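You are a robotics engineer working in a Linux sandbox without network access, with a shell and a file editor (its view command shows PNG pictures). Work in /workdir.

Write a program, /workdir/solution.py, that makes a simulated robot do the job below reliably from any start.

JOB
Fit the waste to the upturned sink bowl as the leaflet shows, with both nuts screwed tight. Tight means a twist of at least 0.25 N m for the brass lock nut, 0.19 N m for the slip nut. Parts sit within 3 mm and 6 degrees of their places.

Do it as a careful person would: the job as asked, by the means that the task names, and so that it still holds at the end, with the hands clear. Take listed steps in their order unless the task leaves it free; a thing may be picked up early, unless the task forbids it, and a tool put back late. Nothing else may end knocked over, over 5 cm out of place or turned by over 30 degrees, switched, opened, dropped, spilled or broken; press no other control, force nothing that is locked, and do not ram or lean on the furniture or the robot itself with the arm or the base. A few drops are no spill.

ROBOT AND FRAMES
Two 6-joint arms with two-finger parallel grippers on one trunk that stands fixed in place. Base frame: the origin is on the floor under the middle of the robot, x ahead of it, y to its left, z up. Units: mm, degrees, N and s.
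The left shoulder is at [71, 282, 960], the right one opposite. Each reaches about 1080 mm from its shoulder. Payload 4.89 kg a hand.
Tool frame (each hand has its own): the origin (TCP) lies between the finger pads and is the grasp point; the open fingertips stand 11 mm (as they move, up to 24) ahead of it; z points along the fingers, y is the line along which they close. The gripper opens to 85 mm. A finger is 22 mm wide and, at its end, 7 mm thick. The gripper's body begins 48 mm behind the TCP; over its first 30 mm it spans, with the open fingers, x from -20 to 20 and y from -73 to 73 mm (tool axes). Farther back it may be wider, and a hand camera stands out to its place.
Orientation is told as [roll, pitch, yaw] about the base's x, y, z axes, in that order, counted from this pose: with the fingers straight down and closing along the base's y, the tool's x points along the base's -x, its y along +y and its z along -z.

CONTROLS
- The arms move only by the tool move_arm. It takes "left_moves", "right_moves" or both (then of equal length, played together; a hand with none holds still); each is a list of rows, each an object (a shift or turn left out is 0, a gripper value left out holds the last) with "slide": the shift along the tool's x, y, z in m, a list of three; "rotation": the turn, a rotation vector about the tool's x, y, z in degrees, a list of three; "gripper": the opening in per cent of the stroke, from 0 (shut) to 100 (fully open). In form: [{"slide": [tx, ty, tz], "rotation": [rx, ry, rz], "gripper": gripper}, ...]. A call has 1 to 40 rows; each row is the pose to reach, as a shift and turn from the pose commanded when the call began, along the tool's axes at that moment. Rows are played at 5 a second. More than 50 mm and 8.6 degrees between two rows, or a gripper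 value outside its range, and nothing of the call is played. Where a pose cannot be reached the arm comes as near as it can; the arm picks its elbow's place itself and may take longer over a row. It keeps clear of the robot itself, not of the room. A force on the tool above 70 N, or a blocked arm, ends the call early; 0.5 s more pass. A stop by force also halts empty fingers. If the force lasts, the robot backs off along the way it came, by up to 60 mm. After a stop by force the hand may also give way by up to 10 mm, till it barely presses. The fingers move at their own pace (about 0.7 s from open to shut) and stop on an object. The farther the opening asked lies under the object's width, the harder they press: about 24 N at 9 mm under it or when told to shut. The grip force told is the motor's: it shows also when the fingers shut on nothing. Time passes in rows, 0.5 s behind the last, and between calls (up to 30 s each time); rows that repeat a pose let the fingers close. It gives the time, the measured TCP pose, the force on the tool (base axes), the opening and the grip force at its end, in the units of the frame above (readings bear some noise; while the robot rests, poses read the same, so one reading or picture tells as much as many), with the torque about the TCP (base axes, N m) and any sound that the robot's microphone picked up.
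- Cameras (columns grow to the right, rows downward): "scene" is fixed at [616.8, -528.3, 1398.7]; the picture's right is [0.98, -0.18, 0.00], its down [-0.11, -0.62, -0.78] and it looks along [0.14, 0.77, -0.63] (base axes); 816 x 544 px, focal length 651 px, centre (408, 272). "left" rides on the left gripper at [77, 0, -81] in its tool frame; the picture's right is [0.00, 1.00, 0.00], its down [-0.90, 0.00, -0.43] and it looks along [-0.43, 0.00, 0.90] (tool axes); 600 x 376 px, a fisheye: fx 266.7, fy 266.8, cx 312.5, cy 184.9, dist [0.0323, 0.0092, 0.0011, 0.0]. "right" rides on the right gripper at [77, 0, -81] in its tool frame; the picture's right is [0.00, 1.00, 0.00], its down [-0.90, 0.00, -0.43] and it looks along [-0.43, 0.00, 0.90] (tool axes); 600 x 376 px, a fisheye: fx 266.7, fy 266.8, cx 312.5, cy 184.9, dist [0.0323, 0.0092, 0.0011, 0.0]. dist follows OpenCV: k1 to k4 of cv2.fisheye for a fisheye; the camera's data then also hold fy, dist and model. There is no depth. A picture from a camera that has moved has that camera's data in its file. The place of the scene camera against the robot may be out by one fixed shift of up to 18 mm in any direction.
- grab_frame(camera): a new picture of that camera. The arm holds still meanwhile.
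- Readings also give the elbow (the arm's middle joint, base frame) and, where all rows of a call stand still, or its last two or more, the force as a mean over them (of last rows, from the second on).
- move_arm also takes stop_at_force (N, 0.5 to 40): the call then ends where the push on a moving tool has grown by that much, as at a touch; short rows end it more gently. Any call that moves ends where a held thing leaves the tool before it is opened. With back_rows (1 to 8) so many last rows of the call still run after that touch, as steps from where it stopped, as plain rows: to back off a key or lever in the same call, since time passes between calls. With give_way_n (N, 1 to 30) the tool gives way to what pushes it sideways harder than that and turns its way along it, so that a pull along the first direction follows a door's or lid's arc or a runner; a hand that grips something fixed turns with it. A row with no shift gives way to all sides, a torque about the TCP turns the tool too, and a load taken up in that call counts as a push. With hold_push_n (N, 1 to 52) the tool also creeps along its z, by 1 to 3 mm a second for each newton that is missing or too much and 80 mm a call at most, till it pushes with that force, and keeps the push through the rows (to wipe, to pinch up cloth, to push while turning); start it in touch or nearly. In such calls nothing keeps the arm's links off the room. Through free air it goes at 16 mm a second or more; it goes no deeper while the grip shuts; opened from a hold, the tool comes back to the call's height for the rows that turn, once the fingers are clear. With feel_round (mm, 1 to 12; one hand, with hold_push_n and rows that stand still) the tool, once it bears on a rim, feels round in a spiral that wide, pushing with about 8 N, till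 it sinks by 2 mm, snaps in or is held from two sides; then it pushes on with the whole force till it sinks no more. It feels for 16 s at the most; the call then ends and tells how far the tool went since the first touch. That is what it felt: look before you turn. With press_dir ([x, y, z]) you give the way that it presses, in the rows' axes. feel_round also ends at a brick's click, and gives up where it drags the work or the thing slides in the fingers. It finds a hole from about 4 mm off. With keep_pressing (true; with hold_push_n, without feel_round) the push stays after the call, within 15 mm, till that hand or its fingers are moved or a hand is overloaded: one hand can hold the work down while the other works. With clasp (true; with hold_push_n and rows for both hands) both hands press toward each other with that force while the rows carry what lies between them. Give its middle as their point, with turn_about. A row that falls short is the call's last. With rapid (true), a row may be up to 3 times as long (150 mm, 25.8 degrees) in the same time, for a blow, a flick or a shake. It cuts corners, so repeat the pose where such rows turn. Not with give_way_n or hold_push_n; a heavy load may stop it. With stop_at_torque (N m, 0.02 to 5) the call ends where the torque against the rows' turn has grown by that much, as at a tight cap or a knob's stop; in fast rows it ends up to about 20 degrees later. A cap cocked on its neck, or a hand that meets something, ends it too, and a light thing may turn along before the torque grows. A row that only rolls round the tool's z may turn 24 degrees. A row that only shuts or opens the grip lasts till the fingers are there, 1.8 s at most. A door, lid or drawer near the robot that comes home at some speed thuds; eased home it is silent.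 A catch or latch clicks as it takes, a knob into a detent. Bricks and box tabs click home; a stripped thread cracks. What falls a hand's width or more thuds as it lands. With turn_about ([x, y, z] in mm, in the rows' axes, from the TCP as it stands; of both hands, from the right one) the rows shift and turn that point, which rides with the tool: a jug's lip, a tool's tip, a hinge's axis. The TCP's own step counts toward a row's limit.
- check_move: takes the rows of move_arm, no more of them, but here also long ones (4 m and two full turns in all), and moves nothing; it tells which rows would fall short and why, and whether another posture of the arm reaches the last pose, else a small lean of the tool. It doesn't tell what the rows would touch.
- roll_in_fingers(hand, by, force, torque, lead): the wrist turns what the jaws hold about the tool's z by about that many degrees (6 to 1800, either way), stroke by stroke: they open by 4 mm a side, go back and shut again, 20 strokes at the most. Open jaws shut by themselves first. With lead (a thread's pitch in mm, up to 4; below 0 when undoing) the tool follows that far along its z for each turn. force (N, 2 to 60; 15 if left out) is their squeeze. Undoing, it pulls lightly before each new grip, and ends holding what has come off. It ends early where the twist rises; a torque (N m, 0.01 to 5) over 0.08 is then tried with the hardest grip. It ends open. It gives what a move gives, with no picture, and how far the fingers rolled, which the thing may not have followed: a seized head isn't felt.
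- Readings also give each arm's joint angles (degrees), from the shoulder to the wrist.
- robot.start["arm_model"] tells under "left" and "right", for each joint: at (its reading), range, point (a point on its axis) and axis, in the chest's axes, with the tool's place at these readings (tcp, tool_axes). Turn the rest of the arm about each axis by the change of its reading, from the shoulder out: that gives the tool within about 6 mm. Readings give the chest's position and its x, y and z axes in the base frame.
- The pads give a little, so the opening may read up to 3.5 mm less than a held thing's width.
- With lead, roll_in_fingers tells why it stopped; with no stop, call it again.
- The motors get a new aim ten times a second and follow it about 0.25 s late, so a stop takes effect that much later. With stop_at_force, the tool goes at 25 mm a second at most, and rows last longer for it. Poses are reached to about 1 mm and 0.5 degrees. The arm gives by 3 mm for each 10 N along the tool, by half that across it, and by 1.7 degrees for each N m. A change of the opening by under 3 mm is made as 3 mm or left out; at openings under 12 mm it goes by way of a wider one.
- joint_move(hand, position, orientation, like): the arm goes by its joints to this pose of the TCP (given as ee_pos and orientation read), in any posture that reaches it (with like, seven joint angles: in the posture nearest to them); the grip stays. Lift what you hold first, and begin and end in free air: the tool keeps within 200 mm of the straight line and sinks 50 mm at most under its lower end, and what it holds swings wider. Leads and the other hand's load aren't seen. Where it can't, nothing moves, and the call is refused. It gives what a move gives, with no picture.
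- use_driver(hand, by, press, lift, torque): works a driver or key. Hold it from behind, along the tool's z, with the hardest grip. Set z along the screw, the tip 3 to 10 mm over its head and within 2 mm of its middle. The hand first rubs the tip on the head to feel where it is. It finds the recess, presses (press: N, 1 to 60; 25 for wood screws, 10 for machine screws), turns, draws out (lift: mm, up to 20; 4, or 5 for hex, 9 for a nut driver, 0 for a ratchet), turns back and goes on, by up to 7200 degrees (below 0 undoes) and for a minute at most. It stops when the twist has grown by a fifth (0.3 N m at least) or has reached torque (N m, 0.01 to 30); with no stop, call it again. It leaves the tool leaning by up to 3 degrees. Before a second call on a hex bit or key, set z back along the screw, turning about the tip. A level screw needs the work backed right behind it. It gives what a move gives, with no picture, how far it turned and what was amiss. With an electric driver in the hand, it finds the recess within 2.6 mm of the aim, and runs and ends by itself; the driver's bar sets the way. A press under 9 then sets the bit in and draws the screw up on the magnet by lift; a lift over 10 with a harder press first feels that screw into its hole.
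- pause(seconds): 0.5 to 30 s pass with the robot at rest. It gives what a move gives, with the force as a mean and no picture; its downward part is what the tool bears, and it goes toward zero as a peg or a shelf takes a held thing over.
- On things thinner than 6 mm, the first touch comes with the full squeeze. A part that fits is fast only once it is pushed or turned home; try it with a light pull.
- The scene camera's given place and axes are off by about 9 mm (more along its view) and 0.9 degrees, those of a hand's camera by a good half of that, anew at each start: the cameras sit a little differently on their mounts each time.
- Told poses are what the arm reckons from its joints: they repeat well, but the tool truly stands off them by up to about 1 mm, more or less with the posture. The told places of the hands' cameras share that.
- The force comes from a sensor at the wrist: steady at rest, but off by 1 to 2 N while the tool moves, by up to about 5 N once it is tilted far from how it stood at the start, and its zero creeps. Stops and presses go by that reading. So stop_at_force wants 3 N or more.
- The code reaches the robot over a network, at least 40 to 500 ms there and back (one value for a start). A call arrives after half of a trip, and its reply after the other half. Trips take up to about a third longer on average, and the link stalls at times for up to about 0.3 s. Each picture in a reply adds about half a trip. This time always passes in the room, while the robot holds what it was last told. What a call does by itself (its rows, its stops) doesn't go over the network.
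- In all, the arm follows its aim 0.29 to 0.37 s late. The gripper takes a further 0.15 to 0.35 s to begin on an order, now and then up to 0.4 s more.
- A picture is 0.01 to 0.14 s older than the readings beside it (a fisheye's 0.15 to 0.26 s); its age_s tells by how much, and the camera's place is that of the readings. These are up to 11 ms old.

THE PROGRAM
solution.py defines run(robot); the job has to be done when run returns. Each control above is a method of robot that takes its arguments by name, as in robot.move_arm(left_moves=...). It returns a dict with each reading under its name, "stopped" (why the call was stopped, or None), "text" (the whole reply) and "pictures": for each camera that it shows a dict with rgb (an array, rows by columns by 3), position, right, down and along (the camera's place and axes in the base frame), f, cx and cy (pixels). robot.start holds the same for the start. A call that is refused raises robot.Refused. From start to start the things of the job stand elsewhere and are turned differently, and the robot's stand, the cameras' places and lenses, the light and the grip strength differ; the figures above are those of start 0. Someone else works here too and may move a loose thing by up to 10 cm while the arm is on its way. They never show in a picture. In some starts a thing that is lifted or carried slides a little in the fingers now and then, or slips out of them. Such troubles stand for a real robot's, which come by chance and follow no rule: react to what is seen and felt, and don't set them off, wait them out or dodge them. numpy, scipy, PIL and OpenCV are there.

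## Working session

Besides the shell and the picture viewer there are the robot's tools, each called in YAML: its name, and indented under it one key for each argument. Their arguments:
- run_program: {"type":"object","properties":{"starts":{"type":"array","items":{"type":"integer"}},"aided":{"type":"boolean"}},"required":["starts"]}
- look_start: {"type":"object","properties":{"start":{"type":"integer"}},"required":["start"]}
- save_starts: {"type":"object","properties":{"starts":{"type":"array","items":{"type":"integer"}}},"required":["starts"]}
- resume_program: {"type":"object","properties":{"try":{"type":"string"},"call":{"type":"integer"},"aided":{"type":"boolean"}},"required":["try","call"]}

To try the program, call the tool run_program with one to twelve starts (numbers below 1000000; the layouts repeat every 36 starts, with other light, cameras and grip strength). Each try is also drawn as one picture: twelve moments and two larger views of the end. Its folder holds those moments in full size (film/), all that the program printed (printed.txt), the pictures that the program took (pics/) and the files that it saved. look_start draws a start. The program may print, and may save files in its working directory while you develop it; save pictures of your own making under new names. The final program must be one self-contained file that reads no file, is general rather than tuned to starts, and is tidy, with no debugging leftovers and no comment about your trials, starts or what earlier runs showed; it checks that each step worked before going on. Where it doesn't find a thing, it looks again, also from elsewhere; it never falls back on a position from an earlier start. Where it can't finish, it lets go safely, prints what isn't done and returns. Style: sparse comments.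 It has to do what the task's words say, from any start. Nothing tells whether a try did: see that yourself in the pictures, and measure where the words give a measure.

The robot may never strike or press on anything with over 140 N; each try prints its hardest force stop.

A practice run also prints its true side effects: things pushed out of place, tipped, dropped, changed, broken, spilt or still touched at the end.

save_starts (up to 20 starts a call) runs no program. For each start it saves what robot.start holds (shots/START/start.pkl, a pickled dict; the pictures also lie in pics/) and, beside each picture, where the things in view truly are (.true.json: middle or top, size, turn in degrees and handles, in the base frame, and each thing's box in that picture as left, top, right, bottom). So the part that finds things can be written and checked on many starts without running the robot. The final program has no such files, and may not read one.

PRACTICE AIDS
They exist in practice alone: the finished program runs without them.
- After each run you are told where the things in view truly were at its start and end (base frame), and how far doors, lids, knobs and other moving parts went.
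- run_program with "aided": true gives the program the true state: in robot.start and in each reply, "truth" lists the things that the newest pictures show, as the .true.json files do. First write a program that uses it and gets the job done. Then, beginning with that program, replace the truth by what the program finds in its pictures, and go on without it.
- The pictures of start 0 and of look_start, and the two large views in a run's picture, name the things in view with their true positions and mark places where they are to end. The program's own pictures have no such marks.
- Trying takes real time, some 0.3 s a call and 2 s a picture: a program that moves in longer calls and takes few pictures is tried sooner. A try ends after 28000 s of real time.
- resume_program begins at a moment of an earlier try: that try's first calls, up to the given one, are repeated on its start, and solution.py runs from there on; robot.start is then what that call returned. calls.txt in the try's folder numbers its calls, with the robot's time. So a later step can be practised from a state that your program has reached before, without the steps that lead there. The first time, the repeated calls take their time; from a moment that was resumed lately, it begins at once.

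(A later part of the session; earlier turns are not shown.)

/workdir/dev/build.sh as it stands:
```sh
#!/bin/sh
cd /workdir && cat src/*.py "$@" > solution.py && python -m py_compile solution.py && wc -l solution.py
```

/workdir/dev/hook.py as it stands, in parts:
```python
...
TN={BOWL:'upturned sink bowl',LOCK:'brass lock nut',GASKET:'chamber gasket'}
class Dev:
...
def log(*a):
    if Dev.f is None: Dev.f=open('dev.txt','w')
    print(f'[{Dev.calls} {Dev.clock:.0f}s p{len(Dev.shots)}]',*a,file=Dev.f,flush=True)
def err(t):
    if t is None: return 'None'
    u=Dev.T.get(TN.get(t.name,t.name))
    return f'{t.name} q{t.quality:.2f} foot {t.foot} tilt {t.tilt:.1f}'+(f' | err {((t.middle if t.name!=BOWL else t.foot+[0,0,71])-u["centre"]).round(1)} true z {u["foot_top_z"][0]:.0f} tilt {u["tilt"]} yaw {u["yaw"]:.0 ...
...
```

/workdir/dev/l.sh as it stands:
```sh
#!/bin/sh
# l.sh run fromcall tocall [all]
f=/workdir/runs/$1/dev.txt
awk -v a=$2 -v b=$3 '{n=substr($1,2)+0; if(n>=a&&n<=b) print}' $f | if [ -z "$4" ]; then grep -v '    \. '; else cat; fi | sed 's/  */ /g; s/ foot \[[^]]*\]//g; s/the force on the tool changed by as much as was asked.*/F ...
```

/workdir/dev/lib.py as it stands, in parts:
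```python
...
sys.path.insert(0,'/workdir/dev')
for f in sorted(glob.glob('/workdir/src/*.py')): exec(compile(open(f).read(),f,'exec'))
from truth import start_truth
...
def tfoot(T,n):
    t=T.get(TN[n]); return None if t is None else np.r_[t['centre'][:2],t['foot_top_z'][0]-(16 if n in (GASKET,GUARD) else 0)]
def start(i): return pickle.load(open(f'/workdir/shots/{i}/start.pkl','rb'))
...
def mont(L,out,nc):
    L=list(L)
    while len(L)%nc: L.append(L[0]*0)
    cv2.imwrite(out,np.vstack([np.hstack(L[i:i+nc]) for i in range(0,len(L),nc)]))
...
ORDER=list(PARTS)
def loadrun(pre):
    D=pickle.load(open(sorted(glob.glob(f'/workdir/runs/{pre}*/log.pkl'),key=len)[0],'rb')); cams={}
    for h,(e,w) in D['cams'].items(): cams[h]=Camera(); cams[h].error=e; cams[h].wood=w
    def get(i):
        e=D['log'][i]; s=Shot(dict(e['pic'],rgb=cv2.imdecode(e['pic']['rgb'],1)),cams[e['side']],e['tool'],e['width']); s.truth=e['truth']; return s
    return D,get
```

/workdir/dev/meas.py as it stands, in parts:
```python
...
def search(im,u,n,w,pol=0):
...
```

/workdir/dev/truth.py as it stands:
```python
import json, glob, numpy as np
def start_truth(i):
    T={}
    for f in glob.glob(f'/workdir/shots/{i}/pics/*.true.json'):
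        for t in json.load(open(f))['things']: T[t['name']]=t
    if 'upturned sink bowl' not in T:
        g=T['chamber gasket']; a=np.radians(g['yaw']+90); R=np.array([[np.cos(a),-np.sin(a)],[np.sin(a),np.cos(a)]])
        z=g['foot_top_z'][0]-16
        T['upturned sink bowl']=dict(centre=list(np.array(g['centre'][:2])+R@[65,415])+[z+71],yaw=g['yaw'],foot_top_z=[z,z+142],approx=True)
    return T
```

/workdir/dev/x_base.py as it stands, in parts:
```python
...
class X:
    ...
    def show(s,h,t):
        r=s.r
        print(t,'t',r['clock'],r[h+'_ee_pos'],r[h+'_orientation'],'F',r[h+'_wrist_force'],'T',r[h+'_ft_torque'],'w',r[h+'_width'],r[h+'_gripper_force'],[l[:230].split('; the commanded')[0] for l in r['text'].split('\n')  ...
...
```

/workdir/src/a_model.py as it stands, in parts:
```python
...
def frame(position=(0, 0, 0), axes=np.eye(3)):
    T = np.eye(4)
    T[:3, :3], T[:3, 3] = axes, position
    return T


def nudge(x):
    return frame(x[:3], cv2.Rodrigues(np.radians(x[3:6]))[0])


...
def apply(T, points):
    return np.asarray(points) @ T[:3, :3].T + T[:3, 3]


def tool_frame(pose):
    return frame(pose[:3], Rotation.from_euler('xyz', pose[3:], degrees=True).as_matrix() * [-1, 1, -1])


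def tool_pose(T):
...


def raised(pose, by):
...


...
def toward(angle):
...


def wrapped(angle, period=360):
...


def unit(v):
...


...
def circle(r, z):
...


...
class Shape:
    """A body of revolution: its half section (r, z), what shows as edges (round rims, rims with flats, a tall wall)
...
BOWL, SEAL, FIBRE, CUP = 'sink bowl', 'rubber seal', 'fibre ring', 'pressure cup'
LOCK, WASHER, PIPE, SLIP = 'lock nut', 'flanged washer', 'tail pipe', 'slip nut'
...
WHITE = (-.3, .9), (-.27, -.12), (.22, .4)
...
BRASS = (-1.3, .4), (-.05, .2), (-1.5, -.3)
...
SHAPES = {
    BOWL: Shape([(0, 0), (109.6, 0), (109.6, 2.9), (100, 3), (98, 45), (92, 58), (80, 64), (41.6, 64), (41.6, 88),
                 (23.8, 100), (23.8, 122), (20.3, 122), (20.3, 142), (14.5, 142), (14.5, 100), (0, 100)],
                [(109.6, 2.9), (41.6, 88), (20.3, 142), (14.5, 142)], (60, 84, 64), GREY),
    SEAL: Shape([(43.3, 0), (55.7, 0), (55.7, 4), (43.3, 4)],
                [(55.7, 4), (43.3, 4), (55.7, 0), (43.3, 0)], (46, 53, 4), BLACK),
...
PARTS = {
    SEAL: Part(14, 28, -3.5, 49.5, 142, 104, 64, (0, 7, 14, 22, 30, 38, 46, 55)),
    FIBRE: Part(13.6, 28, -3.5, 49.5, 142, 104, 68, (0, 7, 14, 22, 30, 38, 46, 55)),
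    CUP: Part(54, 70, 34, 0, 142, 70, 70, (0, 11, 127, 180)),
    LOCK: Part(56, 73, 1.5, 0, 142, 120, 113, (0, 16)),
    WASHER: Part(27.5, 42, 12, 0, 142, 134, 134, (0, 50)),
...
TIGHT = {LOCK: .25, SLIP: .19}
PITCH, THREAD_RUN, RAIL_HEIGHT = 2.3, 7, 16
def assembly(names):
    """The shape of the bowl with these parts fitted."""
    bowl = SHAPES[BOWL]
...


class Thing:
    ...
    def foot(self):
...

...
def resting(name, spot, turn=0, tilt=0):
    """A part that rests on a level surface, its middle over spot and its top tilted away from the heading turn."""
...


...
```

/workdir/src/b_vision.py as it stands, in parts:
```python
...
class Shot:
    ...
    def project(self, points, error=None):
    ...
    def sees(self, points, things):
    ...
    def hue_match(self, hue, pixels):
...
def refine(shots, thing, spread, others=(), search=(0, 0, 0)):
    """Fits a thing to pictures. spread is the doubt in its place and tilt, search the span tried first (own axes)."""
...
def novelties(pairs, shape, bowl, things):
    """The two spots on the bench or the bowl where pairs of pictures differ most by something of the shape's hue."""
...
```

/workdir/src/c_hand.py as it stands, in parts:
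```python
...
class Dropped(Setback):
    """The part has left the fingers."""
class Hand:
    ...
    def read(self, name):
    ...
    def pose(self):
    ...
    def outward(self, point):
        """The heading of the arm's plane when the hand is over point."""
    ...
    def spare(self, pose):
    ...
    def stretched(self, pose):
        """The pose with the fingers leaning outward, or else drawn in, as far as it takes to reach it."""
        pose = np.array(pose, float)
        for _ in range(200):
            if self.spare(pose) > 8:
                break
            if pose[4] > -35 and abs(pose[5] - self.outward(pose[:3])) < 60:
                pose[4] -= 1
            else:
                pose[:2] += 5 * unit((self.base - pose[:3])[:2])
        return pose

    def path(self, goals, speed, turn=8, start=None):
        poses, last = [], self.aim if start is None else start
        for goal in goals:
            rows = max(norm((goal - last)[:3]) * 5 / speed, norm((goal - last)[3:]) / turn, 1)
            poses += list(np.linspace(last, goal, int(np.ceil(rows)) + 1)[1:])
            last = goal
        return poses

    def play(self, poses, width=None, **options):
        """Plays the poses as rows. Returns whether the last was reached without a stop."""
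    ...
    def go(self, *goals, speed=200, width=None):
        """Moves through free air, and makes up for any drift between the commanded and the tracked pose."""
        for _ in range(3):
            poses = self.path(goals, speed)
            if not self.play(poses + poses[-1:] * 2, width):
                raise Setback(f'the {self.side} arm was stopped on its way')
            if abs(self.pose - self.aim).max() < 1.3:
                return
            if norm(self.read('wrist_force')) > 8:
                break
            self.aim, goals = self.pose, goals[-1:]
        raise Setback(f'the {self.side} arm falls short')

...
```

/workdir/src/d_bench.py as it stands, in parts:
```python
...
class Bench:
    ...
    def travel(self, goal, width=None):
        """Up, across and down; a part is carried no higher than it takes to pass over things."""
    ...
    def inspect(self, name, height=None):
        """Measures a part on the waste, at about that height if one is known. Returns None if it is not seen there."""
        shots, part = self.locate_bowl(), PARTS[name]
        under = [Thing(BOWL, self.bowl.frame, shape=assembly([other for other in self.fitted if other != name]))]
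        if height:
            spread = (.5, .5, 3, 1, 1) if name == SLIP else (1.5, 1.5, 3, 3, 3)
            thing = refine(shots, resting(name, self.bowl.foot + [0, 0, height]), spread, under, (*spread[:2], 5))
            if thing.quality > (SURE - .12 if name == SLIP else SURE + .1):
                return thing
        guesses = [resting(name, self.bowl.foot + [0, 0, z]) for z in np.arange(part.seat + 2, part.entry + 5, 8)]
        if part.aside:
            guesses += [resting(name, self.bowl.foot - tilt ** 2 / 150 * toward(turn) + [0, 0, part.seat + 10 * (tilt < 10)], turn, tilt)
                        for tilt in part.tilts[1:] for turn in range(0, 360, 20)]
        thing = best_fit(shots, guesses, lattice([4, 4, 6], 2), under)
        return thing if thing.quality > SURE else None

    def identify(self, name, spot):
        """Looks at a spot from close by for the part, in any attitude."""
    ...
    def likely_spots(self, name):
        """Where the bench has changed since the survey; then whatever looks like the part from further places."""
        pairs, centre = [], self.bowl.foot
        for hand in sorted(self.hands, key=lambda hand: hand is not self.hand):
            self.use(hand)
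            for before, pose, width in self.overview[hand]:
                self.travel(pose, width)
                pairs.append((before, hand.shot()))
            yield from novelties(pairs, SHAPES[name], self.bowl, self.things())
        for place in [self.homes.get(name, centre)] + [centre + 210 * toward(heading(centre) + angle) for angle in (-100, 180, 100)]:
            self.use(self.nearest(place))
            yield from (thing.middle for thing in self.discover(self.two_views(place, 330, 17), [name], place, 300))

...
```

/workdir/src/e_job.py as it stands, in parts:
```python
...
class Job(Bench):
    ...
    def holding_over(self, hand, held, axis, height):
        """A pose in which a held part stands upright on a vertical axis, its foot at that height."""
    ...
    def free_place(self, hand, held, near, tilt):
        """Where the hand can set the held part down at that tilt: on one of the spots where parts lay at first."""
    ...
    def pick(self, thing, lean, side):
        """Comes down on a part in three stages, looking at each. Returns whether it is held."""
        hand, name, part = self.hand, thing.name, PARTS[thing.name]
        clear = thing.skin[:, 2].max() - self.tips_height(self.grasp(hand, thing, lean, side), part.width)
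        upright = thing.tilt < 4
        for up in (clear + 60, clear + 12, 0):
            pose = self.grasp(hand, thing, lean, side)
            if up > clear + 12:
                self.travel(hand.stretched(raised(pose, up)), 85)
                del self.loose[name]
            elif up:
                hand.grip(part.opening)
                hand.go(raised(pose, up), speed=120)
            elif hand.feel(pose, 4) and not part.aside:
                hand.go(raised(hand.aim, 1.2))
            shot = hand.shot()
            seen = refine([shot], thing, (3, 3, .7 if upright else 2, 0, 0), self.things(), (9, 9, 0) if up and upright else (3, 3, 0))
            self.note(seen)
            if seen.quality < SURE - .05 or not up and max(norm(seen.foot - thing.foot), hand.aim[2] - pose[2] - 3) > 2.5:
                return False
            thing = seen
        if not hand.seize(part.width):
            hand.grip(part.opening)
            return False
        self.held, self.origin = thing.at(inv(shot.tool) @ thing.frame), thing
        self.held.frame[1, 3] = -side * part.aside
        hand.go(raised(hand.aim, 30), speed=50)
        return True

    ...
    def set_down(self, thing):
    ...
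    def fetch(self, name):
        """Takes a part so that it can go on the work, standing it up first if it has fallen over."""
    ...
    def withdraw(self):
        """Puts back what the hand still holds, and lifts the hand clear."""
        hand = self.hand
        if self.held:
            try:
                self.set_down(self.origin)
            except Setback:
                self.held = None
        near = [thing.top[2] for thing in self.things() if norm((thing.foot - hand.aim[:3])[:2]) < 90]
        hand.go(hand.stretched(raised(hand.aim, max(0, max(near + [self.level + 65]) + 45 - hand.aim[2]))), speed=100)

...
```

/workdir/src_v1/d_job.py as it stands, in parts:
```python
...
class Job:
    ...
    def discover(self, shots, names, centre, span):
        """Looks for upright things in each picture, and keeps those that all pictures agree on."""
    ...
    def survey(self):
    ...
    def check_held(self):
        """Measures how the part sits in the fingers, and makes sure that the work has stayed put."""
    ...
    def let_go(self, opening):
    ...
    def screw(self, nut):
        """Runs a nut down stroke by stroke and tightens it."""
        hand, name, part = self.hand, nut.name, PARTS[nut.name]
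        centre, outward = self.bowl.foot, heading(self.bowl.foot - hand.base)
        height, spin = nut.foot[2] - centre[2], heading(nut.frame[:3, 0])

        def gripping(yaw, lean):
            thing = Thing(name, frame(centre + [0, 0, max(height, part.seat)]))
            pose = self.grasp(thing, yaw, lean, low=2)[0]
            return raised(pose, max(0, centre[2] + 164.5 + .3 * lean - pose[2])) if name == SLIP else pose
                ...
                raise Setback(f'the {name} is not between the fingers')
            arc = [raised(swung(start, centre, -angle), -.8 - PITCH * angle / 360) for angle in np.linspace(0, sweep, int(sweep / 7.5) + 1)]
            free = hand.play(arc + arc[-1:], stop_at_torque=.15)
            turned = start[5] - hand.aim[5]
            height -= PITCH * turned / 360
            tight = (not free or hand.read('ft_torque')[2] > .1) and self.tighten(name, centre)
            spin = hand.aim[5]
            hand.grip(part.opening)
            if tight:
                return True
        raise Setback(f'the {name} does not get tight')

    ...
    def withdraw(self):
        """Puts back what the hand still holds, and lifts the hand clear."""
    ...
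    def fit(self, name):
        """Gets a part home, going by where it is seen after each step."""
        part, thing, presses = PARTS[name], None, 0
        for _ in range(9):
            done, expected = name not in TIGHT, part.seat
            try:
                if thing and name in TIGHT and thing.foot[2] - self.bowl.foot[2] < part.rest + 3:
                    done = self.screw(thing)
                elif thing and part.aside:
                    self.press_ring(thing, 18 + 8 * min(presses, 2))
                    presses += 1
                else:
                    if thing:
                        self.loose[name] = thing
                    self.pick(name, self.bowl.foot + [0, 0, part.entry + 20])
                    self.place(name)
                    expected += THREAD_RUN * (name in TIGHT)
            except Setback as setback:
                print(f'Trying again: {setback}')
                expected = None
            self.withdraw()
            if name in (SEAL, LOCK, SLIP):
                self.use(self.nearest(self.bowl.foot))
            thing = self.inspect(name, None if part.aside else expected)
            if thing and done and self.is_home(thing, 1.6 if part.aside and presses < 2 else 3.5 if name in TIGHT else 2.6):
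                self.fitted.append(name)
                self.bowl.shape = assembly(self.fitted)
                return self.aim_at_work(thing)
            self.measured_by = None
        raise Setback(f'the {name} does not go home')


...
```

```bash
cd /workdir && W=200 dev/l.sh 019_start21 38 47 all; W=200 dev/l.sh 019_start21 294 300 all; ls runs/019_start21 | head; sed -n 55,60p runs/019_start21/calls.txt | cut -c1-400
```

```text
[38 108s p15] . r 13 [884.2, -76.7, 952.7] [0.3, -18.0, 57.4] F [0.11, 0.86, 0.09] T [-0.08, 0.01, 0.02] w 85.1 g 0.1 
[39 108s p16] < locate_bowl sink bowl q0.94 tilt 0.0 | err [ 0.8 -1.6 0.4] true z 741 tilt 0 yaw -99
[39 108s p16] < inspect rubber seal q0.87 tilt 1.5 | err [ 0.9 -1. -1.1] true z 819 tilt 2 yaw -85 2s
[39 108s p16] > press_ring ['rubber seal']
[40 117s p16] . r 24 [885.9, -21.4, 875.5] [3.6, 1.7, -92.4] F [0.82, 0.7, -0.25] T [-0.1, 0.1, 0.02] w 0.0 g 16.2 
[41 120s p16] . r 9 {'stop_at_force': 18} [886.1, -21.5, 844.1] [3.7, 1.6, -92.4] F [-0.09, 0.35, 4.4] T [-0.15, 0.07, 0.0] w 0.0 g 16.1 
[42 121s p16] . r 3 [885.7, -21.8, 875.6] [3.6, 1.7, -92.4] F [-0.06, 0.02, 0.18] T [-0.03, 0.05, 0.0] w 0.0 g 16.1 
[43 124s p16] . r 35 [885.2, -50.2, 924.6] [2.2, 1.6, -33.0] F [0.4, 0.4, -0.1] T [-0.07, 0.09, 0.02] w 0.0 g 16.9 REACH
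[44 125s p16] . r 24 [885.7, -55.6, 921.4] [1.7, 1.2, -21.4] F [0.0, 0.9, -0.3] T [-0.12, 0.01, 0.02] w 0.0 g 16.2 REACH
[45 126s p16] . r 22 [887.9, -62.5, 915.6] [1.6, 0.9, -5.4] F [0.4, 0.4, 0.2] T [-0.07, 0.07, 0.02] w 0.0 g 16.7 REACH
[45 126s p16] < press_ring SETBACK the right arm falls short
[46 128s p16] . r 3 [887.4, -62.4, 928.8] [1.5, -2.0, -5.5] F [0.86, 0.46, -0.14] T [-0.07, 0.09, 0.01] w 0.0 g 16.6 
[47 129s p16] . r 6 [884.8, -77.2, 954.3] [-0.1, -17.7, -12.6] F [0.37, 0.39, -0.18] T [-0.1, -0.02, -0.05] w 85.1 g 0.0 
[295 664s p67] . r 13 [886.7, -77.4, 1022.3] [0.1, -18.0, 57.6] F [0.45, 0.99, -0.07] T [-0.13, 0.14, 0.06] w 85.1 g 0.1 
[296 664s p68] < locate_bowl sink bowl q0.58 tilt 0.0 | err [0.4 0.1 0.8] true z 741 tilt 0 yaw -99
[296 664s p68] < inspect slip nut q0.48 tilt 0.3 | err [ 0.4 -0. -2.3] true z 881 tilt 0 yaw 81 0s
[296 664s p68] > screw ['slip nut']
[297 667s p68] . r 8 [882.6, -76.9, 987.5] [-0.2, -3.0, 73.3] F [0.1, 0.4, 0.2] T [-0.06, 0.04, 0.04] w 67.3 g 0.0 REACH
[298 668s p68] . r 3 [882.0, -77.1, 984.4] [-0.4, -2.3, 73.3] F [0.5, 0.2, 0.4] T [-0.04, 0.09, 0.04] w 67.3 g 0.0 REACH
[299 669s p68] . r 3 [882.1, -76.6, 981.2] [-0.2, -2.2, 73.3] F [0.7, 0.6, 0.0] T [-0.08, 0.13, 0.05] w 67.3 g 0.1 REACH
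[299 669s p68] < screw SETBACK the right arm falls short
[300 670s p68] . r 3 [880.9, -76.7, 997.1] [-0.5, -6.8, 73.4] F [0.85, 0.94, -0.59] T [-0.05, 0.11, 0.04] w 67.3 g 0.1 
calls.txt
dev.txt
film
film.png
log.pkl
pics
printed.txt
solution.py
55 150.8 s move_arm
56 152.2 s move_arm
57 155.0 s move_arm
58 156.2 s move_arm
59 157.5 s move_arm
60 158.8 s move_arm
```

```bash
cd /workdir && cat > dev/t9.py <<'E'
exec(open('/workdir/dev/lib.py').read())
class R: start=start(21)
h=Hand(R,'right')
for p in ([885.2,-50.2,924.6,2.2,1.6,-33],[885.7,-55.6,921.4,1.7,1.2,-21.4],[887.9,-62.5,915.6,1.6,.9,-5.4],[882.6,-76.9,987.5,-.2,-3,73.3],[882.1,-76.6,981.2,-.2,-2.2,73.3],[903.6,-95.1,925.6,-2,1.6,78],[880.9,-76.7,997.1,-.5,-6.8,73.4],[885.9,-21.4,875.5,3.6,1.7,-92.4]): print(round(h.spare(np.array(p)),1))
E
python dev/t9.py; W=170 dev/l.sh 019_start0 295 400 | grep -v "note\|locate_bowl" | head -30; W=170 dev/l.sh 019_start13 0 400 | grep "inspect\|press_ring\|SETB"
```

```text
0.6
0.3
0.7
-0.1
0.0
0.1
10.1
12.4
[296 650s p78] > pick ['tail pipe']
[306 666s p81] < pick True
[306 666s p81] > place ['tail pipe']
[308 673s p82] held tail pipe q0.83 tilt 0.3 | err [-0.8 0.5 0.4] true z 915 tilt 0 yaw 170 in tool [-0.04 0.17 63.79]
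[320 692s p84] < inspect tail pipe q0.78 tilt 0.2 | err [-0.8 0.3 0.5] true z 889 tilt 0 yaw 170 0s
[320 692s p84] > fit ['slip nut']
[320 692s p84] < choose_grasp left pose [ 746. -107. 767. 0. 0. -43.] lean 0 stop None 0.1s
[320 692s p84] > pick ['slip nut']
[330 707s p87] < pick True
[330 707s p87] > place ['slip nut']
[333 716s p88] held slip nut q0.84 tilt 0.1 | err [-1.2 0.3 0.2] true z 973 tilt 0 yaw -137 in tool [-0.11 -0.07 22.55]
[342 734s p90] < inspect slip nut q0.80 tilt 1.2 | err [-1.4 0.2 -0.1] true z 884 tilt 0 yaw -137 0s
[342 734s p90] > screw ['slip nut']
[378 845s p90] > tighten ['slip nut']
[387 856s p90] < tighten True
[394 867s p92] < inspect slip nut q0.82 tilt 0.4 | err [-1.3 -0.4 0.2] true z 878 tilt 0 yaw -137 0s
[395 871s p92] real 980 cpu 51
[42 114s p17] < inspect rubber seal q0.80 tilt 5.3 | err [ 1.2 0.3 -0.7] true z 814 tilt 6 yaw -84 2s
[42 114s p17] > press_ring ['rubber seal']
[65 186s p19] < inspect rubber seal q0.92 tilt 1.9 | err [ 1.4 -0.1 -0.6] true z 805 tilt 1 yaw -83 2s
[85 224s p25] < inspect fibre ring q0.94 tilt 1.0 | err [ 0.6 -0. -0.2] true z 809 tilt 1 yaw -86 2s
[107 268s p31] < inspect pressure cup q0.72 tilt 0.4 | err [ 0.9 0. -0.3] true z 812 tilt 0 yaw 95 0s
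[127 305s p37] < inspect lock nut q0.91 tilt 1.0 | err [ 0.3 -0.3 0.3] true z 861 tilt 0 yaw 165 0s
[182 452s p39] < inspect lock nut q0.83 tilt 1.1 | err [ 0. -0.1 0.8] true z 854 tilt 0 yaw 135 0s
[218 509s p49] < inspect flanged washer q0.85 tilt 0.2 | err [ 0.8 -0.7 -0.2] true z 875 tilt 0 yaw -75 0s
[242 552s p55] < inspect tail pipe q0.77 tilt 0.1 | err [ 0.5 -0.4 0. ] true z 886 tilt 0 yaw 66 0s
[263 596s p61] < inspect slip nut q0.50 tilt 0.2 | err [ 0.6 -1. -5.8] true z 881 tilt 0 yaw -75 0s
[312 731s p63] < inspect slip nut q0.64 tilt 0.4 | err [0.5 0. 0.7] true z 875 tilt 0 yaw -76 0s
```

```bash
cd /workdir && cat > dev/t10.py <<'E'
exec(open('/workdir/dev/lib.py').read())
L=[]
for run,idx in (('019_start13',(59,60)),('019_start21',(66,67)),('019_start0',(88,89))):
    D,get=loadrun(run)
    for i in idx:
        s=get(i); c=s.project(np.array(s.truth[SLIP]['centre']))
        im=cv2.getRectSubPix(np.ascontiguousarray(s.lens['rgb'][:,:,::-1]),(190,190),tuple(map(float,c)))
        L.append(cv2.resize(im[::-1,::-1],None,fx=2.5,fy=2.5,interpolation=cv2.INTER_CUBIC))
mont(L,'v/a.jpg',3)
E
python dev/t10.py
```

```text
(no output)
```

View /workdir/v/a.jpg

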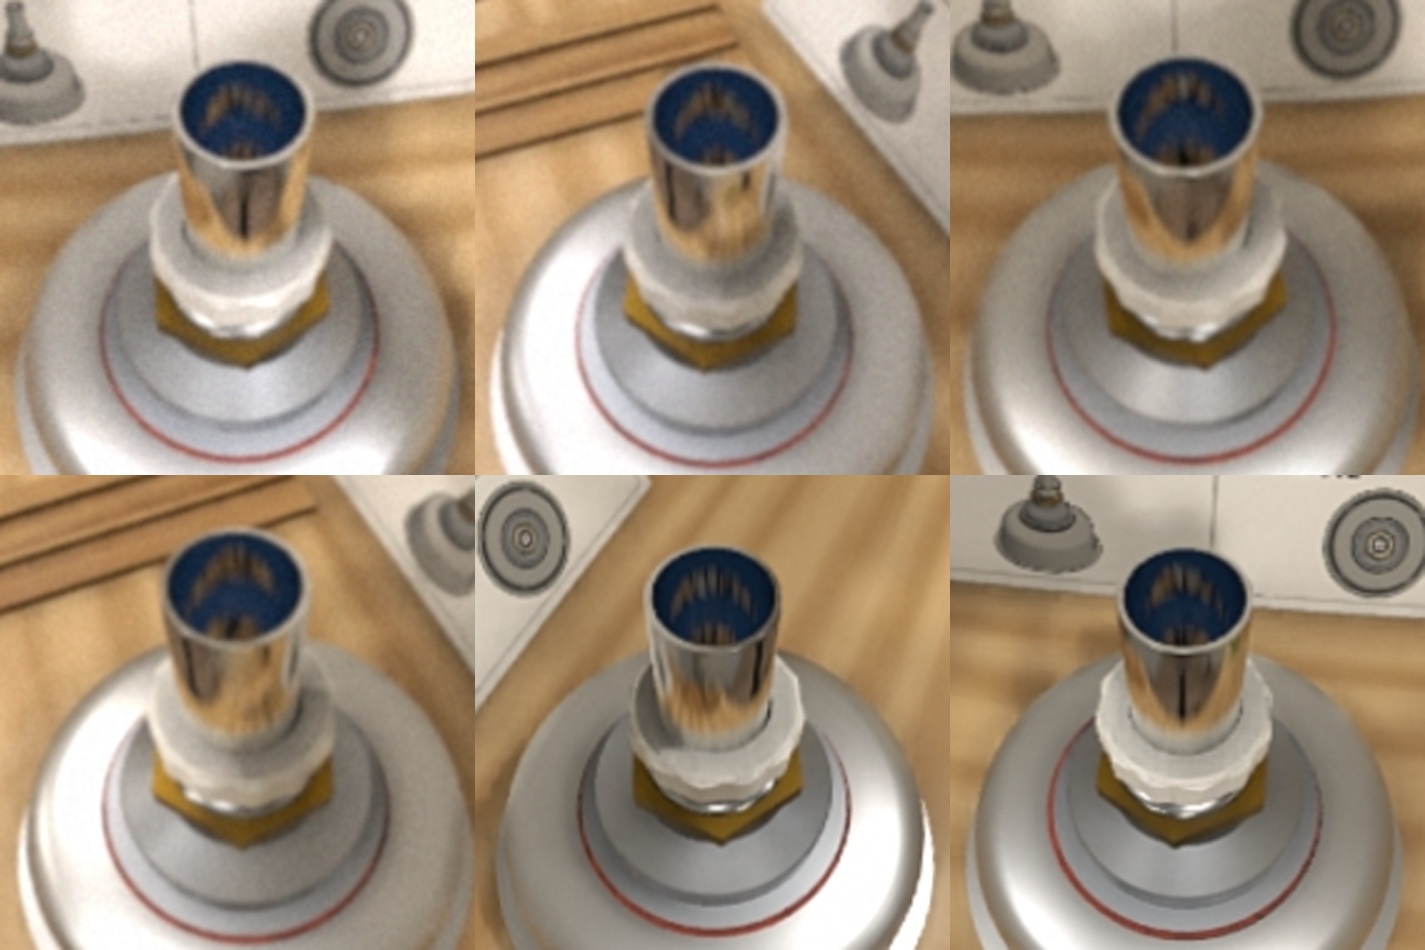

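```bash
cd /workdir && cat > dev/t11.py <<'E'
exec(open('/workdir/dev/lib.py').read())
import re,os
cases=[]
for f in sorted(glob.glob('runs/01[6-9]*/dev.txt')+glob.glob('runs/02*/dev.txt')):
    run=f.split('/')[1]; rows=[(int(m[1]),m[2]) for m in re.finditer(r'p(\d+)\] < inspect (tail pipe|slip nut)',open(f).read())][:3]
    if not rows: continue
    D,get=loadrun(run)
    for p,n in rows:
        shots=[get(p-2),get(p-1)]; T=shots[-1].truth
        bowl=refine(shots,Thing(BOWL,frame(tfoot(T,BOWL)),shape=assembly(ORDER[:6])),(3,3,2,0,0),(),(10,10,0))
        z=tfoot(T,SLIP)[2]-tfoot(T,BOWL)[2] if n=='slip nut' else 0
        cases.append((run,shots,bowl,z))
def ev(shape,label):
    print(label)
    for run,shots,bowl,z in cases:
        qs=[refine(shots,Thing(SLIP,frame(bowl.foot+[0,0,h]),shape=shape),(.5,.5,.3,.3,.3),[bowl],(.5,.5,.5)).quality for h in (133.7,140)]
        print(run[4:] if not z else '',round(z),np.round(qs,2),end='\n' if 0<z<137 else ' ')
if __name__=='__main__':
    ev(SHAPES[SLIP],'now')
E
python dev/t11.py
```

```text
now
start2 0 [0.28 0.3 ] start2 0 [0.31 0.43]  140 [0.41 0.75] start24 0 [0.37 0.39]  140 [0.49 0.73]  134 [0.77 0.59]
start3 0 [0.33 0.35]  140 [0.47 0.5 ]  133 [0.56 0.45]
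start33 0 [0.28 0.33]  140 [0.44 0.81]  133 [0.78 0.39]
start1 0 [0.27 0.21]  140 [0.45 0.75]  133 [0.8  0.51]
start11 0 [0.36 0.36] start11 0 [0.43 0.39]  140 [0.51 0.82] start15 0 [0.35 0.33]  140 [0.51 0.62]  133 [0.69 0.4 ]
start27 0 [0.33 0.33]  140 [0.46 0.78]  133 [0.81 0.42]
start4 0 [0.34 0.37]  140 [0.51 0.72]  134 [0.72 0.44]
start0 0 [0.29 0.34]  140 [0.52 0.81]  134 [0.82 0.47]
start13 0 [0.32 0.31]  140 [0.5  0.56]  134 [0.62 0.37]
start21 0 [0.32 0.35]  140 [0.47 0.54]  140 [0.47 0.52] 
```

```bash
cd /workdir && cat > dev/t12.py <<'E'
__name__='x'
exec(open('/workdir/dev/t11.py').read())
S=SHAPES[SLIP]
def stats(f,label):
    null,true,gap=[],[],[]
    for run,shots,bowl,z in cases:
        qs=[f(shots,bowl,h) for h in (133.7,140)]
        if not z: null.append(max(qs))
        else: true.append(qs[int(z>137)]); gap.append(qs[int(z>137)]-qs[int(z<137)])
    print(label,'null',np.sort(null)[-4:],'true',np.sort(true)[:5],'gap',np.sort(gap)[:5])
def edge(shape): return lambda shots,bowl,h: refine(shots,Thing(SLIP,frame(bowl.foot+[0,0,h]),shape=shape),(.5,.5,.3,.3,.3),[bowl],(.5,.5,.5)).quality
stats(edge(S),'now')
stats(edge(Shape(S.section,[],S.band,S.hue,S.flats)),'no inner')
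stats(edge(Shape(S.section,[],S.band,S.hue,[(26,14.5,12),(26,0,12)])),'no inner z0')
stats(edge(Shape(S.section,[],S.band,S.hue,[(25.5,16,12),(26,.5,12)])),'no inner z16')
stats(edge(Shape(S.section,[(16.6,17)],S.band,S.hue,[(25.5,16,12),(26,.5,12)])),'z16')
def region(shots,bowl,h):
    t=Thing(SLIP,frame(bowl.foot+[0,0,h])); r=[]
    P=apply(bowl.frame,np.vstack([circle(a,123)[:,:3] for a in (24.5,26,27.5)]+[circle(28,z)[:,:3] for z in (116,120)]))
    for s in shots:
        p=P[s.sees(P+[0,0,.5],[bowl])]; v=s.sees(p,[t]); m=s.hue_match(BRASS,s.project(p)); r+=list(np.where(v,m,1-m))
    return np.mean(r)
stats(region,'brass')
E
python dev/t12.py
```

```text
now null [0.37 0.39 0.43 0.43] true [0.5  0.52 0.54 0.56 0.56] gap [0.04 0.06 0.06 0.07 0.11]
no inner null [0.33 0.35 0.38 0.38] true [0.55 0.56 0.56 0.57 0.61] gap [0.03 0.05 0.06 0.06 0.06]
no inner z0 null [0.34 0.36 0.37 0.42] true [0.52 0.55 0.56 0.57 0.61] gap [-0.02  0.05  0.07  0.08  0.09]
no inner z16 null [0.35 0.4  0.4  0.43] true [0.48 0.5  0.52 0.53 0.55] gap [-0.    0.01  0.02  0.03  0.03]
z16 null [0.38 0.39 0.42 0.45] true [0.46 0.5  0.5  0.5  0.51] gap [0.   0.01 0.04 0.05 0.07]
brass null [0.67 0.68 0.72 0.76] true [0.68 0.72 0.74 0.75 0.75] gap [-0.03 -0.03 -0.03 -0.03 -0.03]
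```

```bash
cd /workdir && python - <<'E'
import re
def sub(f,a,b,n=1):
    s=open(f).read(); assert s.count(a)>=1,(f,a); open(f,'w').write(s.replace(a,b,n))
sub('src/c_hand.py','''        pose = np.array(pose, float)
        for _ in range(200):
            if self.spare(pose) > 8:
                break
            if pose[4] > -35 and abs(pose[5] - self.outward(pose[:3])) < 60:
                pose[4] -= 1
            else:
                pose[:2] += 5 * unit((self.base - pose[:3])[:2])
        return pose
''','''        pose = np.array(pose, float)
        for _ in range(300):
            if self.spare(pose) > 4:
                break
            T = nudge([0, 0, 0, *toward(self.outward(pose[:3]) - 90)]) @ tool_frame(pose)
            if T[:3, 2] @ toward(self.outward(pose[:3])) < .6:
                pose[3:] += wrapped(tool_pose(T)[3:] - pose[3:])
            else:
                pose[:2] += 4 * unit((self.base - pose[:3])[:2])
        return pose
''')
sub('src/c_hand.py','''    def path(self, goals, speed, turn=8, start=None):
        poses, last = [], self.aim if start is None else start
        for goal in goals:
            rows = max(norm((goal - last)[:3]) * 5 / speed, norm((goal - last)[3:]) / turn, 1)
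''','''    def path(self, goals, speed, turn=8):
        poses, last = [], self.aim
        for goal in goals:
            *shift, roll, pitch, yaw = abs(goal - last)
            rows = max(norm(shift) * 5 / speed, np.hypot(pitch, roll + yaw) / turn, 1)
''')
sub('src/c_hand.py','''            poses = self.path(goals, speed)
            if not self.play(poses + poses[-1:] * 2, width):''','''            poses = self.path(map(self.stretched, self.path(goals, speed)), 1.2 * speed, 8.5)
            if not self.play(poses + poses[-1:] * 2, width):''')
sub('src/e_job.py','self.travel(hand.stretched(raised(pose, up)), 85)','self.travel(raised(pose, up), 85)')
sub('src/e_job.py','hand.go(hand.stretched(raised(hand.aim, max(0, max(near + [self.level + 65]) + 45 - hand.aim[2]))), speed=100)','hand.go(raised(hand.aim, max(0, max(near + [self.level + 65]) + 45 - hand.aim[2])), speed=100)')
sub('src/d_bench.py','''        if height:
            spread = (.5, .5, 3, 1, 1) if name == SLIP else (1.5, 1.5, 3, 3, 3)
            thing = refine(shots, resting(name, self.bowl.foot + [0, 0, height]), spread, under, (*spread[:2], 5))
            if thing.quality > (SURE - .12 if name == SLIP else SURE + .1):
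                return thing
''','''        if name == SLIP:
            # The pipe mirrors the nut, so that only the nut's outer edges show.
            shape = Shape(SHAPES[SLIP].section, [], SHAPES[SLIP].band, WHITE, SHAPES[SLIP].flats)
            heights = [height] if height else part.seat + THREAD_RUN * np.array([0, .5, 1])
            thing = max((refine(shots, Thing(SLIP, self.bowl.frame @ frame([0, 0, z]), shape=shape), [.5] * 5, under, (1, 1, 1))
                         for z in heights), key=quality)
            return thing if thing.quality > SURE - (.15 if height else .03) else None
        if height:
            thing = refine(shots, resting(name, self.bowl.foot + [0, 0, height]), (1.5, 1.5, 3, 3, 3), under, (1.5, 1.5, 5))
            if thing.quality > SURE + .1:
                return thing
''')
E
cat > dev/t13.py <<'E'
exec(open('/workdir/dev/lib.py').read())
import re
class B(Bench):
    def __init__(s): pass
SURE=.2
res={n:([],[]) for n in ORDER}
for f in sorted(glob.glob('runs/01[6-9]*/dev.txt')):
    run=f.split('/')[1]; txt=open(f).read(); D,get=loadrun(run)
    fits=[(int(m[1]),m[2]) for m in re.finditer(r"p(\d+)\] > fit \['(.*)'\]",txt)]
    first=re.search(r'p(\d+)\] < locate_bowl',txt)
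    if not fits: continue
    fits[0]=(int(first[1]),fits[0][1])
    for p,n in fits:
        k=ORDER.index(n); shots=[get(p-2),get(p-1)]; T=shots[-1].truth
        b=B(); b.loose={}; b.locate_bowl=lambda: shots
        b.bowl=refine(shots,Thing(BOWL,frame(tfoot(T,BOWL)),shape=assembly(ORDER[:k])),(3,3,2,0,0),(),(10,10,0))
        b.fitted=ORDER[:k]; r=b.inspect(n); res[n][0].append((round(float(r.quality),2),round(r.foot[2]-b.level)) if r else (0,0))
        if k:
            b.fitted=ORDER[:k-1]; r=b.inspect(ORDER[k-1]); res[ORDER[k-1]][1].append((round(float(r.quality),2),round(r.foot[2]-b.level)) if r else (0,0))
for n in ORDER: print(n,'null',sorted(res[n][0])[-5:],'true',sorted(res[n][1])[:6],'z',sorted(set(z for q,z in res[n][1])))
E
time python dev/t13.py
```

```text
rubber seal null [(0, 0), (0, 0), (0, 0), (0, 0), (0, 0)] true [(0.91, 64), (0.92, 65), (0.92, 65), (0.93, 64), (0.93, 64), (0.93, 65)] z [64, 65]
fibre ring null [(0, 0), (0, 0), (0, 0), (0, 0), (0, 0)] true [(0.86, 68), (0.89, 69), (0.9, 68), (0.91, 68), (0.91, 68), (0.91, 69)] z [68, 69, 70]
pressure cup null [(0.48, 65), (0.48, 70), (0.49, 63), (0.5, 68), (0.52, 67)] true [(0.72, 70), (0.73, 71), (0.74, 71), (0.75, 70), (0.75, 71), (0.75, 72)] z [70, 71, 72]
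lock nut null [(0, 0), (0, 0), (0, 0), (0, 0), (0, 0)] true [(0.81, 114), (0.84, 113), (0.85, 113), (0.85, 114), (0.86, 113), (0.87, 113)] z [112, 113, 114]
flanged washer null [(0.51, 126), (0.51, 127), (0.51, 128), (0.52, 126), (0.53, 127)] true [(0.83, 134), (0.84, 134), (0.84, 134), (0.85, 134), (0.85, 134), (0.85, 134)] z [134, 135]
tail pipe null [(0.32, 151), (0.34, 141), (0.35, 139), (0.36, 142), (0.4, 140)] true [(0.73, 145), (0.74, 144), (0.75, 144), (0.77, 144), (0.78, 144), (0.78, 144)] z [144, 145]
slip nut null [(0.34, 134), (0.34, 135), (0.36, 135), (0.37, 132), (0.37, 135)] true [] z []
real	2m49.520s
user	2m47.100s
sys	0m0.436s
```

```bash
cd /workdir && cat > dev/ed.py <<'E'
def sub(f,a,b,n=1):
    f=f if '/' in f else [x for x in __import__('glob').glob('/workdir/src/*.py') if x.split('/')[-1][0]==f][0]
    s=open(f).read(); assert s.count(a)>=1,(f,a); open(f,'w').write(s.replace(a,b,n))
E
python - <<'E'
exec(open('dev/ed.py').read())
sub('d','''        return thing if thing.quality > SURE else None

    def identify''','''        return thing if thing.quality > SURE + (-.1 if part.aside else .1) else None

    def identify''')
sub('d','''        """Where the bench has changed since the survey; then whatever looks like the part from further places."""''','''        """What looks like the part or has changed since the survey; then what looks like it from further places."""''')
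sub('d','''            yield from novelties(''','''            yield from (thing.middle for thing in self.discover([now for _, now in pairs], [name], centre, 560))
            yield from novelties(''')
sub('e','''        """Runs a nut down stroke by stroke and tightens it."""''','''        """Runs a nut down stroke by stroke and tightens it. Returns its height, going by the turns."""''')
sub('e','''            if tight:
                return
''','''            if tight:
                return max(height, part.seat)
''')
sub('e','''        part, thing, presses = PARTS[name], None, 0
        for _ in range(10):
            done, expected = name not in TIGHT, part.seat
            try:
                if thing and name in TIGHT and thing.foot[2] - self.level < part.rest + 3:
                    self.screw(thing)
                    done = True
''','''        part, thing, presses = PARTS[name], None, 0
        for _ in range(10):
            done, height = name not in TIGHT, None
            try:
                if thing and name in TIGHT and thing.foot[2] - self.level < part.rest + 3:
                    height, done = self.screw(thing), True
''')
sub('e','''                    expected += THREAD_RUN * (name in TIGHT)
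''','''                    height = None if part.aside else part.seat + THREAD_RUN * (name in TIGHT)
''')
sub('e','''                expected = None
''','')
sub('e','self.inspect(name, None if part.aside else expected)','self.inspect(name, height)')
E
cat > dev/x2.py <<'E'
# drop experiment without assembly
import random
class X: arm=False; rng=None
_play=Hand.play
def play(self,poses,width=None,**o):
    if X.arm and Dev.job.held and len(poses)>4:
        X.arm=False; k=X.rng.randrange(1,min(len(poses),38)-2); w=self.width
        steps=[inv(tool_frame(self.aim))@tool_frame(p) for p in poses[:k+2]]
        rows=[{'slide':(T[:3,3]/1000).round(6).tolist(),'rotation':Rotation.from_matrix(T[:3,:3]).as_rotvec(degrees=True).round(4).tolist()} for T in steps]
        rows[k-1]['gripper']=(w+7)/.85
        self.reading=self.robot.move_arm(**{self.side+'_moves':rows}); self.aim=poses[k+1]
        log('DROP',Dev.job.held.name,'row',k,'of',len(poses),'foot',(apply(tool_frame(poses[k]),Dev.job.held.foot)-Dev.job.bowl.foot).round(0))
        raise Dropped('test')
    return _play(self,poses,width,**o)
Hand.play=play
def run(robot):
    X.rng=random.Random(str(robot.start['left_ee_pos'])+str(robot.start['pictures']['scene']['position'])+SEED)
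    job=Job(robot); job.survey()
    for name in NAMES:
        try:
            job.measured_by=None
            job.aim_at_work=lambda last=None: None
            job.fetch(name); X.arm=True
            try: job.travel(job.holding_over(job.hand,job.held,job.bowl.foot[:2],PARTS[name].entry+20))
            except Dropped: job.let_go(PARTS[name].opening)
            job.withdraw()
            t=job.inspect(name)
            if t: log('RESULT on waste',err(t)); job.loose[name]=t; continue
            job.fetch(name); job.check_held(); log('RESULT ok',name)
            job.set_down(job.free_place(job.hand,job.held,job.homes[name],0) or job.origin)
        except Setback as e:
            log('RESULT FAIL',name,e,Dev.T.get(TN.get(name,name),{}).get('centre')-job.bowl.foot,Dev.T.get(TN.get(name,name),{}).get('tilt'))
            try: job.withdraw()
            except Setback: pass
        except Exception: log('RESULT CRASH',traceback.format_exc()); job.held=None; job.withdraw()
SEED='a'; NAMES=[PIPE,WASHER,SLIP,LOCK,CUP,FIBRE,SEAL]
E
dev/build.sh dev/x2.py dev/hook.py
```

```text
1373 solution.py
```

run_program:
  starts: [1,21,24,27]
  aided: true

```text
start 1: the program ran to its end; ended at 599 s after 293 calls; force stops 0; side effects: none; picture: runs/020_start1/film.png
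truly, at the start (base frame, mm): rubber seal middle [406.0, 104.0, 749.0], turned -42.0 degrees; fibre ring middle [502.0, 212.0, 748.0], turned -42.0 degrees; pressure cup middle [867.0, -11.0, 752.0], turned -36.0 degrees; flanged washer middle [854.0, -163.0, 740.0], turned 87.0 degrees; tail pipe middle [813.0, -95.0, 763.0], turned 35.0 degrees; brass lock nut middle [761.0, -156.0, 736.0], turned -19.0 degrees; slip nut middle [569.0, -77.0, 739.0], turned 0.0 degrees; upturned sink bowl middle [647.0, 69.0, 802.0], turned -31.0 degrees; ring board middle [454.0, 158.0, 739.0], turned -42.0 degrees; sink waste leaflet middle [767.0, 284.0, 863.0], turned -31.0 degrees
truly, at the end (base frame, mm):

start 21: the program ran to its end; ended at 841 s after 386 calls; force stops 0; side effects: ws slip on the floor; picture: runs/020_start21/film.png
truly, at the start (base frame, mm): rubber seal middle [840.0, 161.0, 759.0], turned -98.0 degrees; fibre ring middle [982.0, 141.0, 758.0], turned -98.0 degrees; pressure cup middle [928.0, -289.0, 763.0], turned -97.0 degrees; flanged washer middle [830.0, -272.0, 751.0], turned -96.0 degrees; tail pipe middle [712.0, -294.0, 774.0], turned -130.0 degrees; brass lock nut middle [724.0, -220.0, 746.0], turned 91.0 degrees; slip nut middle [726.0, -62.0, 750.0], turned 76.0 degrees; chamber gasket middle [757.0, -476.0, 759.0], turned -99.0 degrees; gasket board middle [831.0, -487.0, 749.0], turned -99.0 degrees; knurled hub nut middle [663.0, -699.0, 752.0], turned -99.0 degrees; splash guard middle [911.0, -499.0, 768.0], turned -99.0 degrees; steel turntable middle [759.0, -714.0, 751.0], turned -99.0 degrees; ring board middle [911.0, 151.0, 749.0], turned -98.0 degrees; grind ring middle [886.0, -642.0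, 758.0], turned -99.0 degrees
truly, at the end (base frame, mm): rubber seal middle [853.0, 81.0, 749.0], turned -90.0 degrees; fibre ring middle [884.0, -91.0, 863.0], turned -93.0 degrees; pressure cup middle [884.0, -78.0, 868.0], turned -90.0 degrees; flanged washer middle [846.0, -203.0, 751.0], turned -93.0 degrees; tail pipe middle [806.0, -259.0, 774.0], turned -87.0 degrees; brass lock nut middle [744.0, -112.0, 746.0], turned -84.0 degrees; slip nut middle [265.0, -205.0, 10.0], turned 117.0 degrees; ring board middle [911.0, 152.0, 749.0], turned -98.0 degrees; upturned sink bowl middle [884.0, -75.0, 812.0], turned -99.0 degrees; sink waste leaflet middle [1142.0, -115.0, 874.0], turned -97.0 degrees

start 24: the program ran to its end; ended at 998 s after 465 calls; force stops 0; side effects: none; picture: runs/020_start24/film.png
truly, at the start (base frame, mm): rubber seal middle [720.0, 196.0, 748.0], turned -97.0 degrees; fibre ring middle [863.0, 180.0, 747.0], turned -97.0 degrees; pressure cup middle [919.0, -329.0, 752.0], turned -97.0 degrees; flanged washer middle [634.0, -20.0, 740.0], turned 70.0 degrees; tail pipe middle [716.0, -289.0, 763.0], turned -143.0 degrees; brass lock nut middle [680.0, -189.0, 735.0], turned -89.0 degrees; slip nut middle [636.0, -268.0, 739.0], turned -129.0 degrees; chamber gasket middle [680.0, -431.0, 748.0], turned -96.0 degrees; ring board middle [791.0, 188.0, 738.0], turned -97.0 degrees; gasket board middle [755.0, -439.0, 738.0], turned -96.0 degrees; knurled hub nut middle [596.0, -658.0, 741.0], turned -96.0 degrees; upturned sink bowl middle [788.0, -25.0, 801.0], turned -96.0 degrees; splash guard middle [834.0, -447.0, 757.0], turned -96.0 degrees; steel turntable middle [693.0, -668.0, 740.0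], turned -96.0 degrees
truly, at the end (base frame, mm): rubber seal middle [721.0, 181.0, 748.0], turned -94.0 degrees; fibre ring middle [826.0, 82.0, 765.0], turned -109.0 degrees; pressure cup middle [788.0, -25.0, 818.0], turned -71.0 degrees; flanged washer middle [788.0, -24.0, 874.0], turned 54.0 degrees; tail pipe middle [805.0, -255.0, 763.0], turned -144.0 degrees; brass lock nut middle [687.0, -203.0, 735.0], turned -96.0 degrees; slip nut middle [712.0, -170.0, 745.0], turned -115.0 degrees; ring board middle [791.0, 188.0, 738.0], turned -97.0 degrees; upturned sink bowl middle [788.0, -25.0, 801.0], turned -96.0 degrees; sink waste leaflet middle [1035.0, -51.0, 863.0], turned -96.0 degrees

start 27: the program ran to its end; ended at 758 s after 347 calls; force stops 0; side effects: ws slip on the floor; picture: runs/020_start27/film.png
truly, at the start (base frame, mm): rubber seal middle [777.0, 304.0, 764.0], turned -93.0 degrees; fibre ring middle [921.0, 297.0, 763.0], turned -93.0 degrees; pressure cup middle [944.0, -136.0, 767.0], turned -75.0 degrees; flanged washer middle [714.0, 169.0, 755.0], turned -10.0 degrees; tail pipe middle [832.0, -48.0, 778.0], turned -153.0 degrees; brass lock nut middle [822.0, -147.0, 751.0], turned 33.0 degrees; slip nut middle [723.0, -91.0, 754.0], turned 24.0 degrees; chamber gasket middle [812.0, -313.0, 764.0], turned -89.0 degrees; upturned sink bowl middle [867.0, 103.0, 817.0], turned -89.0 degrees; ring board middle [849.0, 300.0, 754.0], turned -93.0 degrees
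truly, at the end (base frame, mm): rubber seal middle [779.0, 305.0, 764.0], turned -91.0 degrees; fibre ring middle [908.0, 256.0, 759.0], turned -97.0 degrees; flanged washer middle [756.0, 237.0, 755.0], turned -92.0 degrees; tail pipe middle [813.0, -20.0, 765.0], turned -2.0 degrees; brass lock nut middle [823.0, -116.0, 751.0], turned 35.0 degrees; slip nut middle [1181.0, 947.0, 14.0], turned 170.0 degrees; ring board middle [849.0, 300.0, 754.0], turned -93.0 degrees; upturned sink bowl middle [867.0, 103.0, 817.0], turned -89.0 degrees; sink waste leaflet middle [1114.0, 128.0, 879.0], turned -89.0 degrees
```

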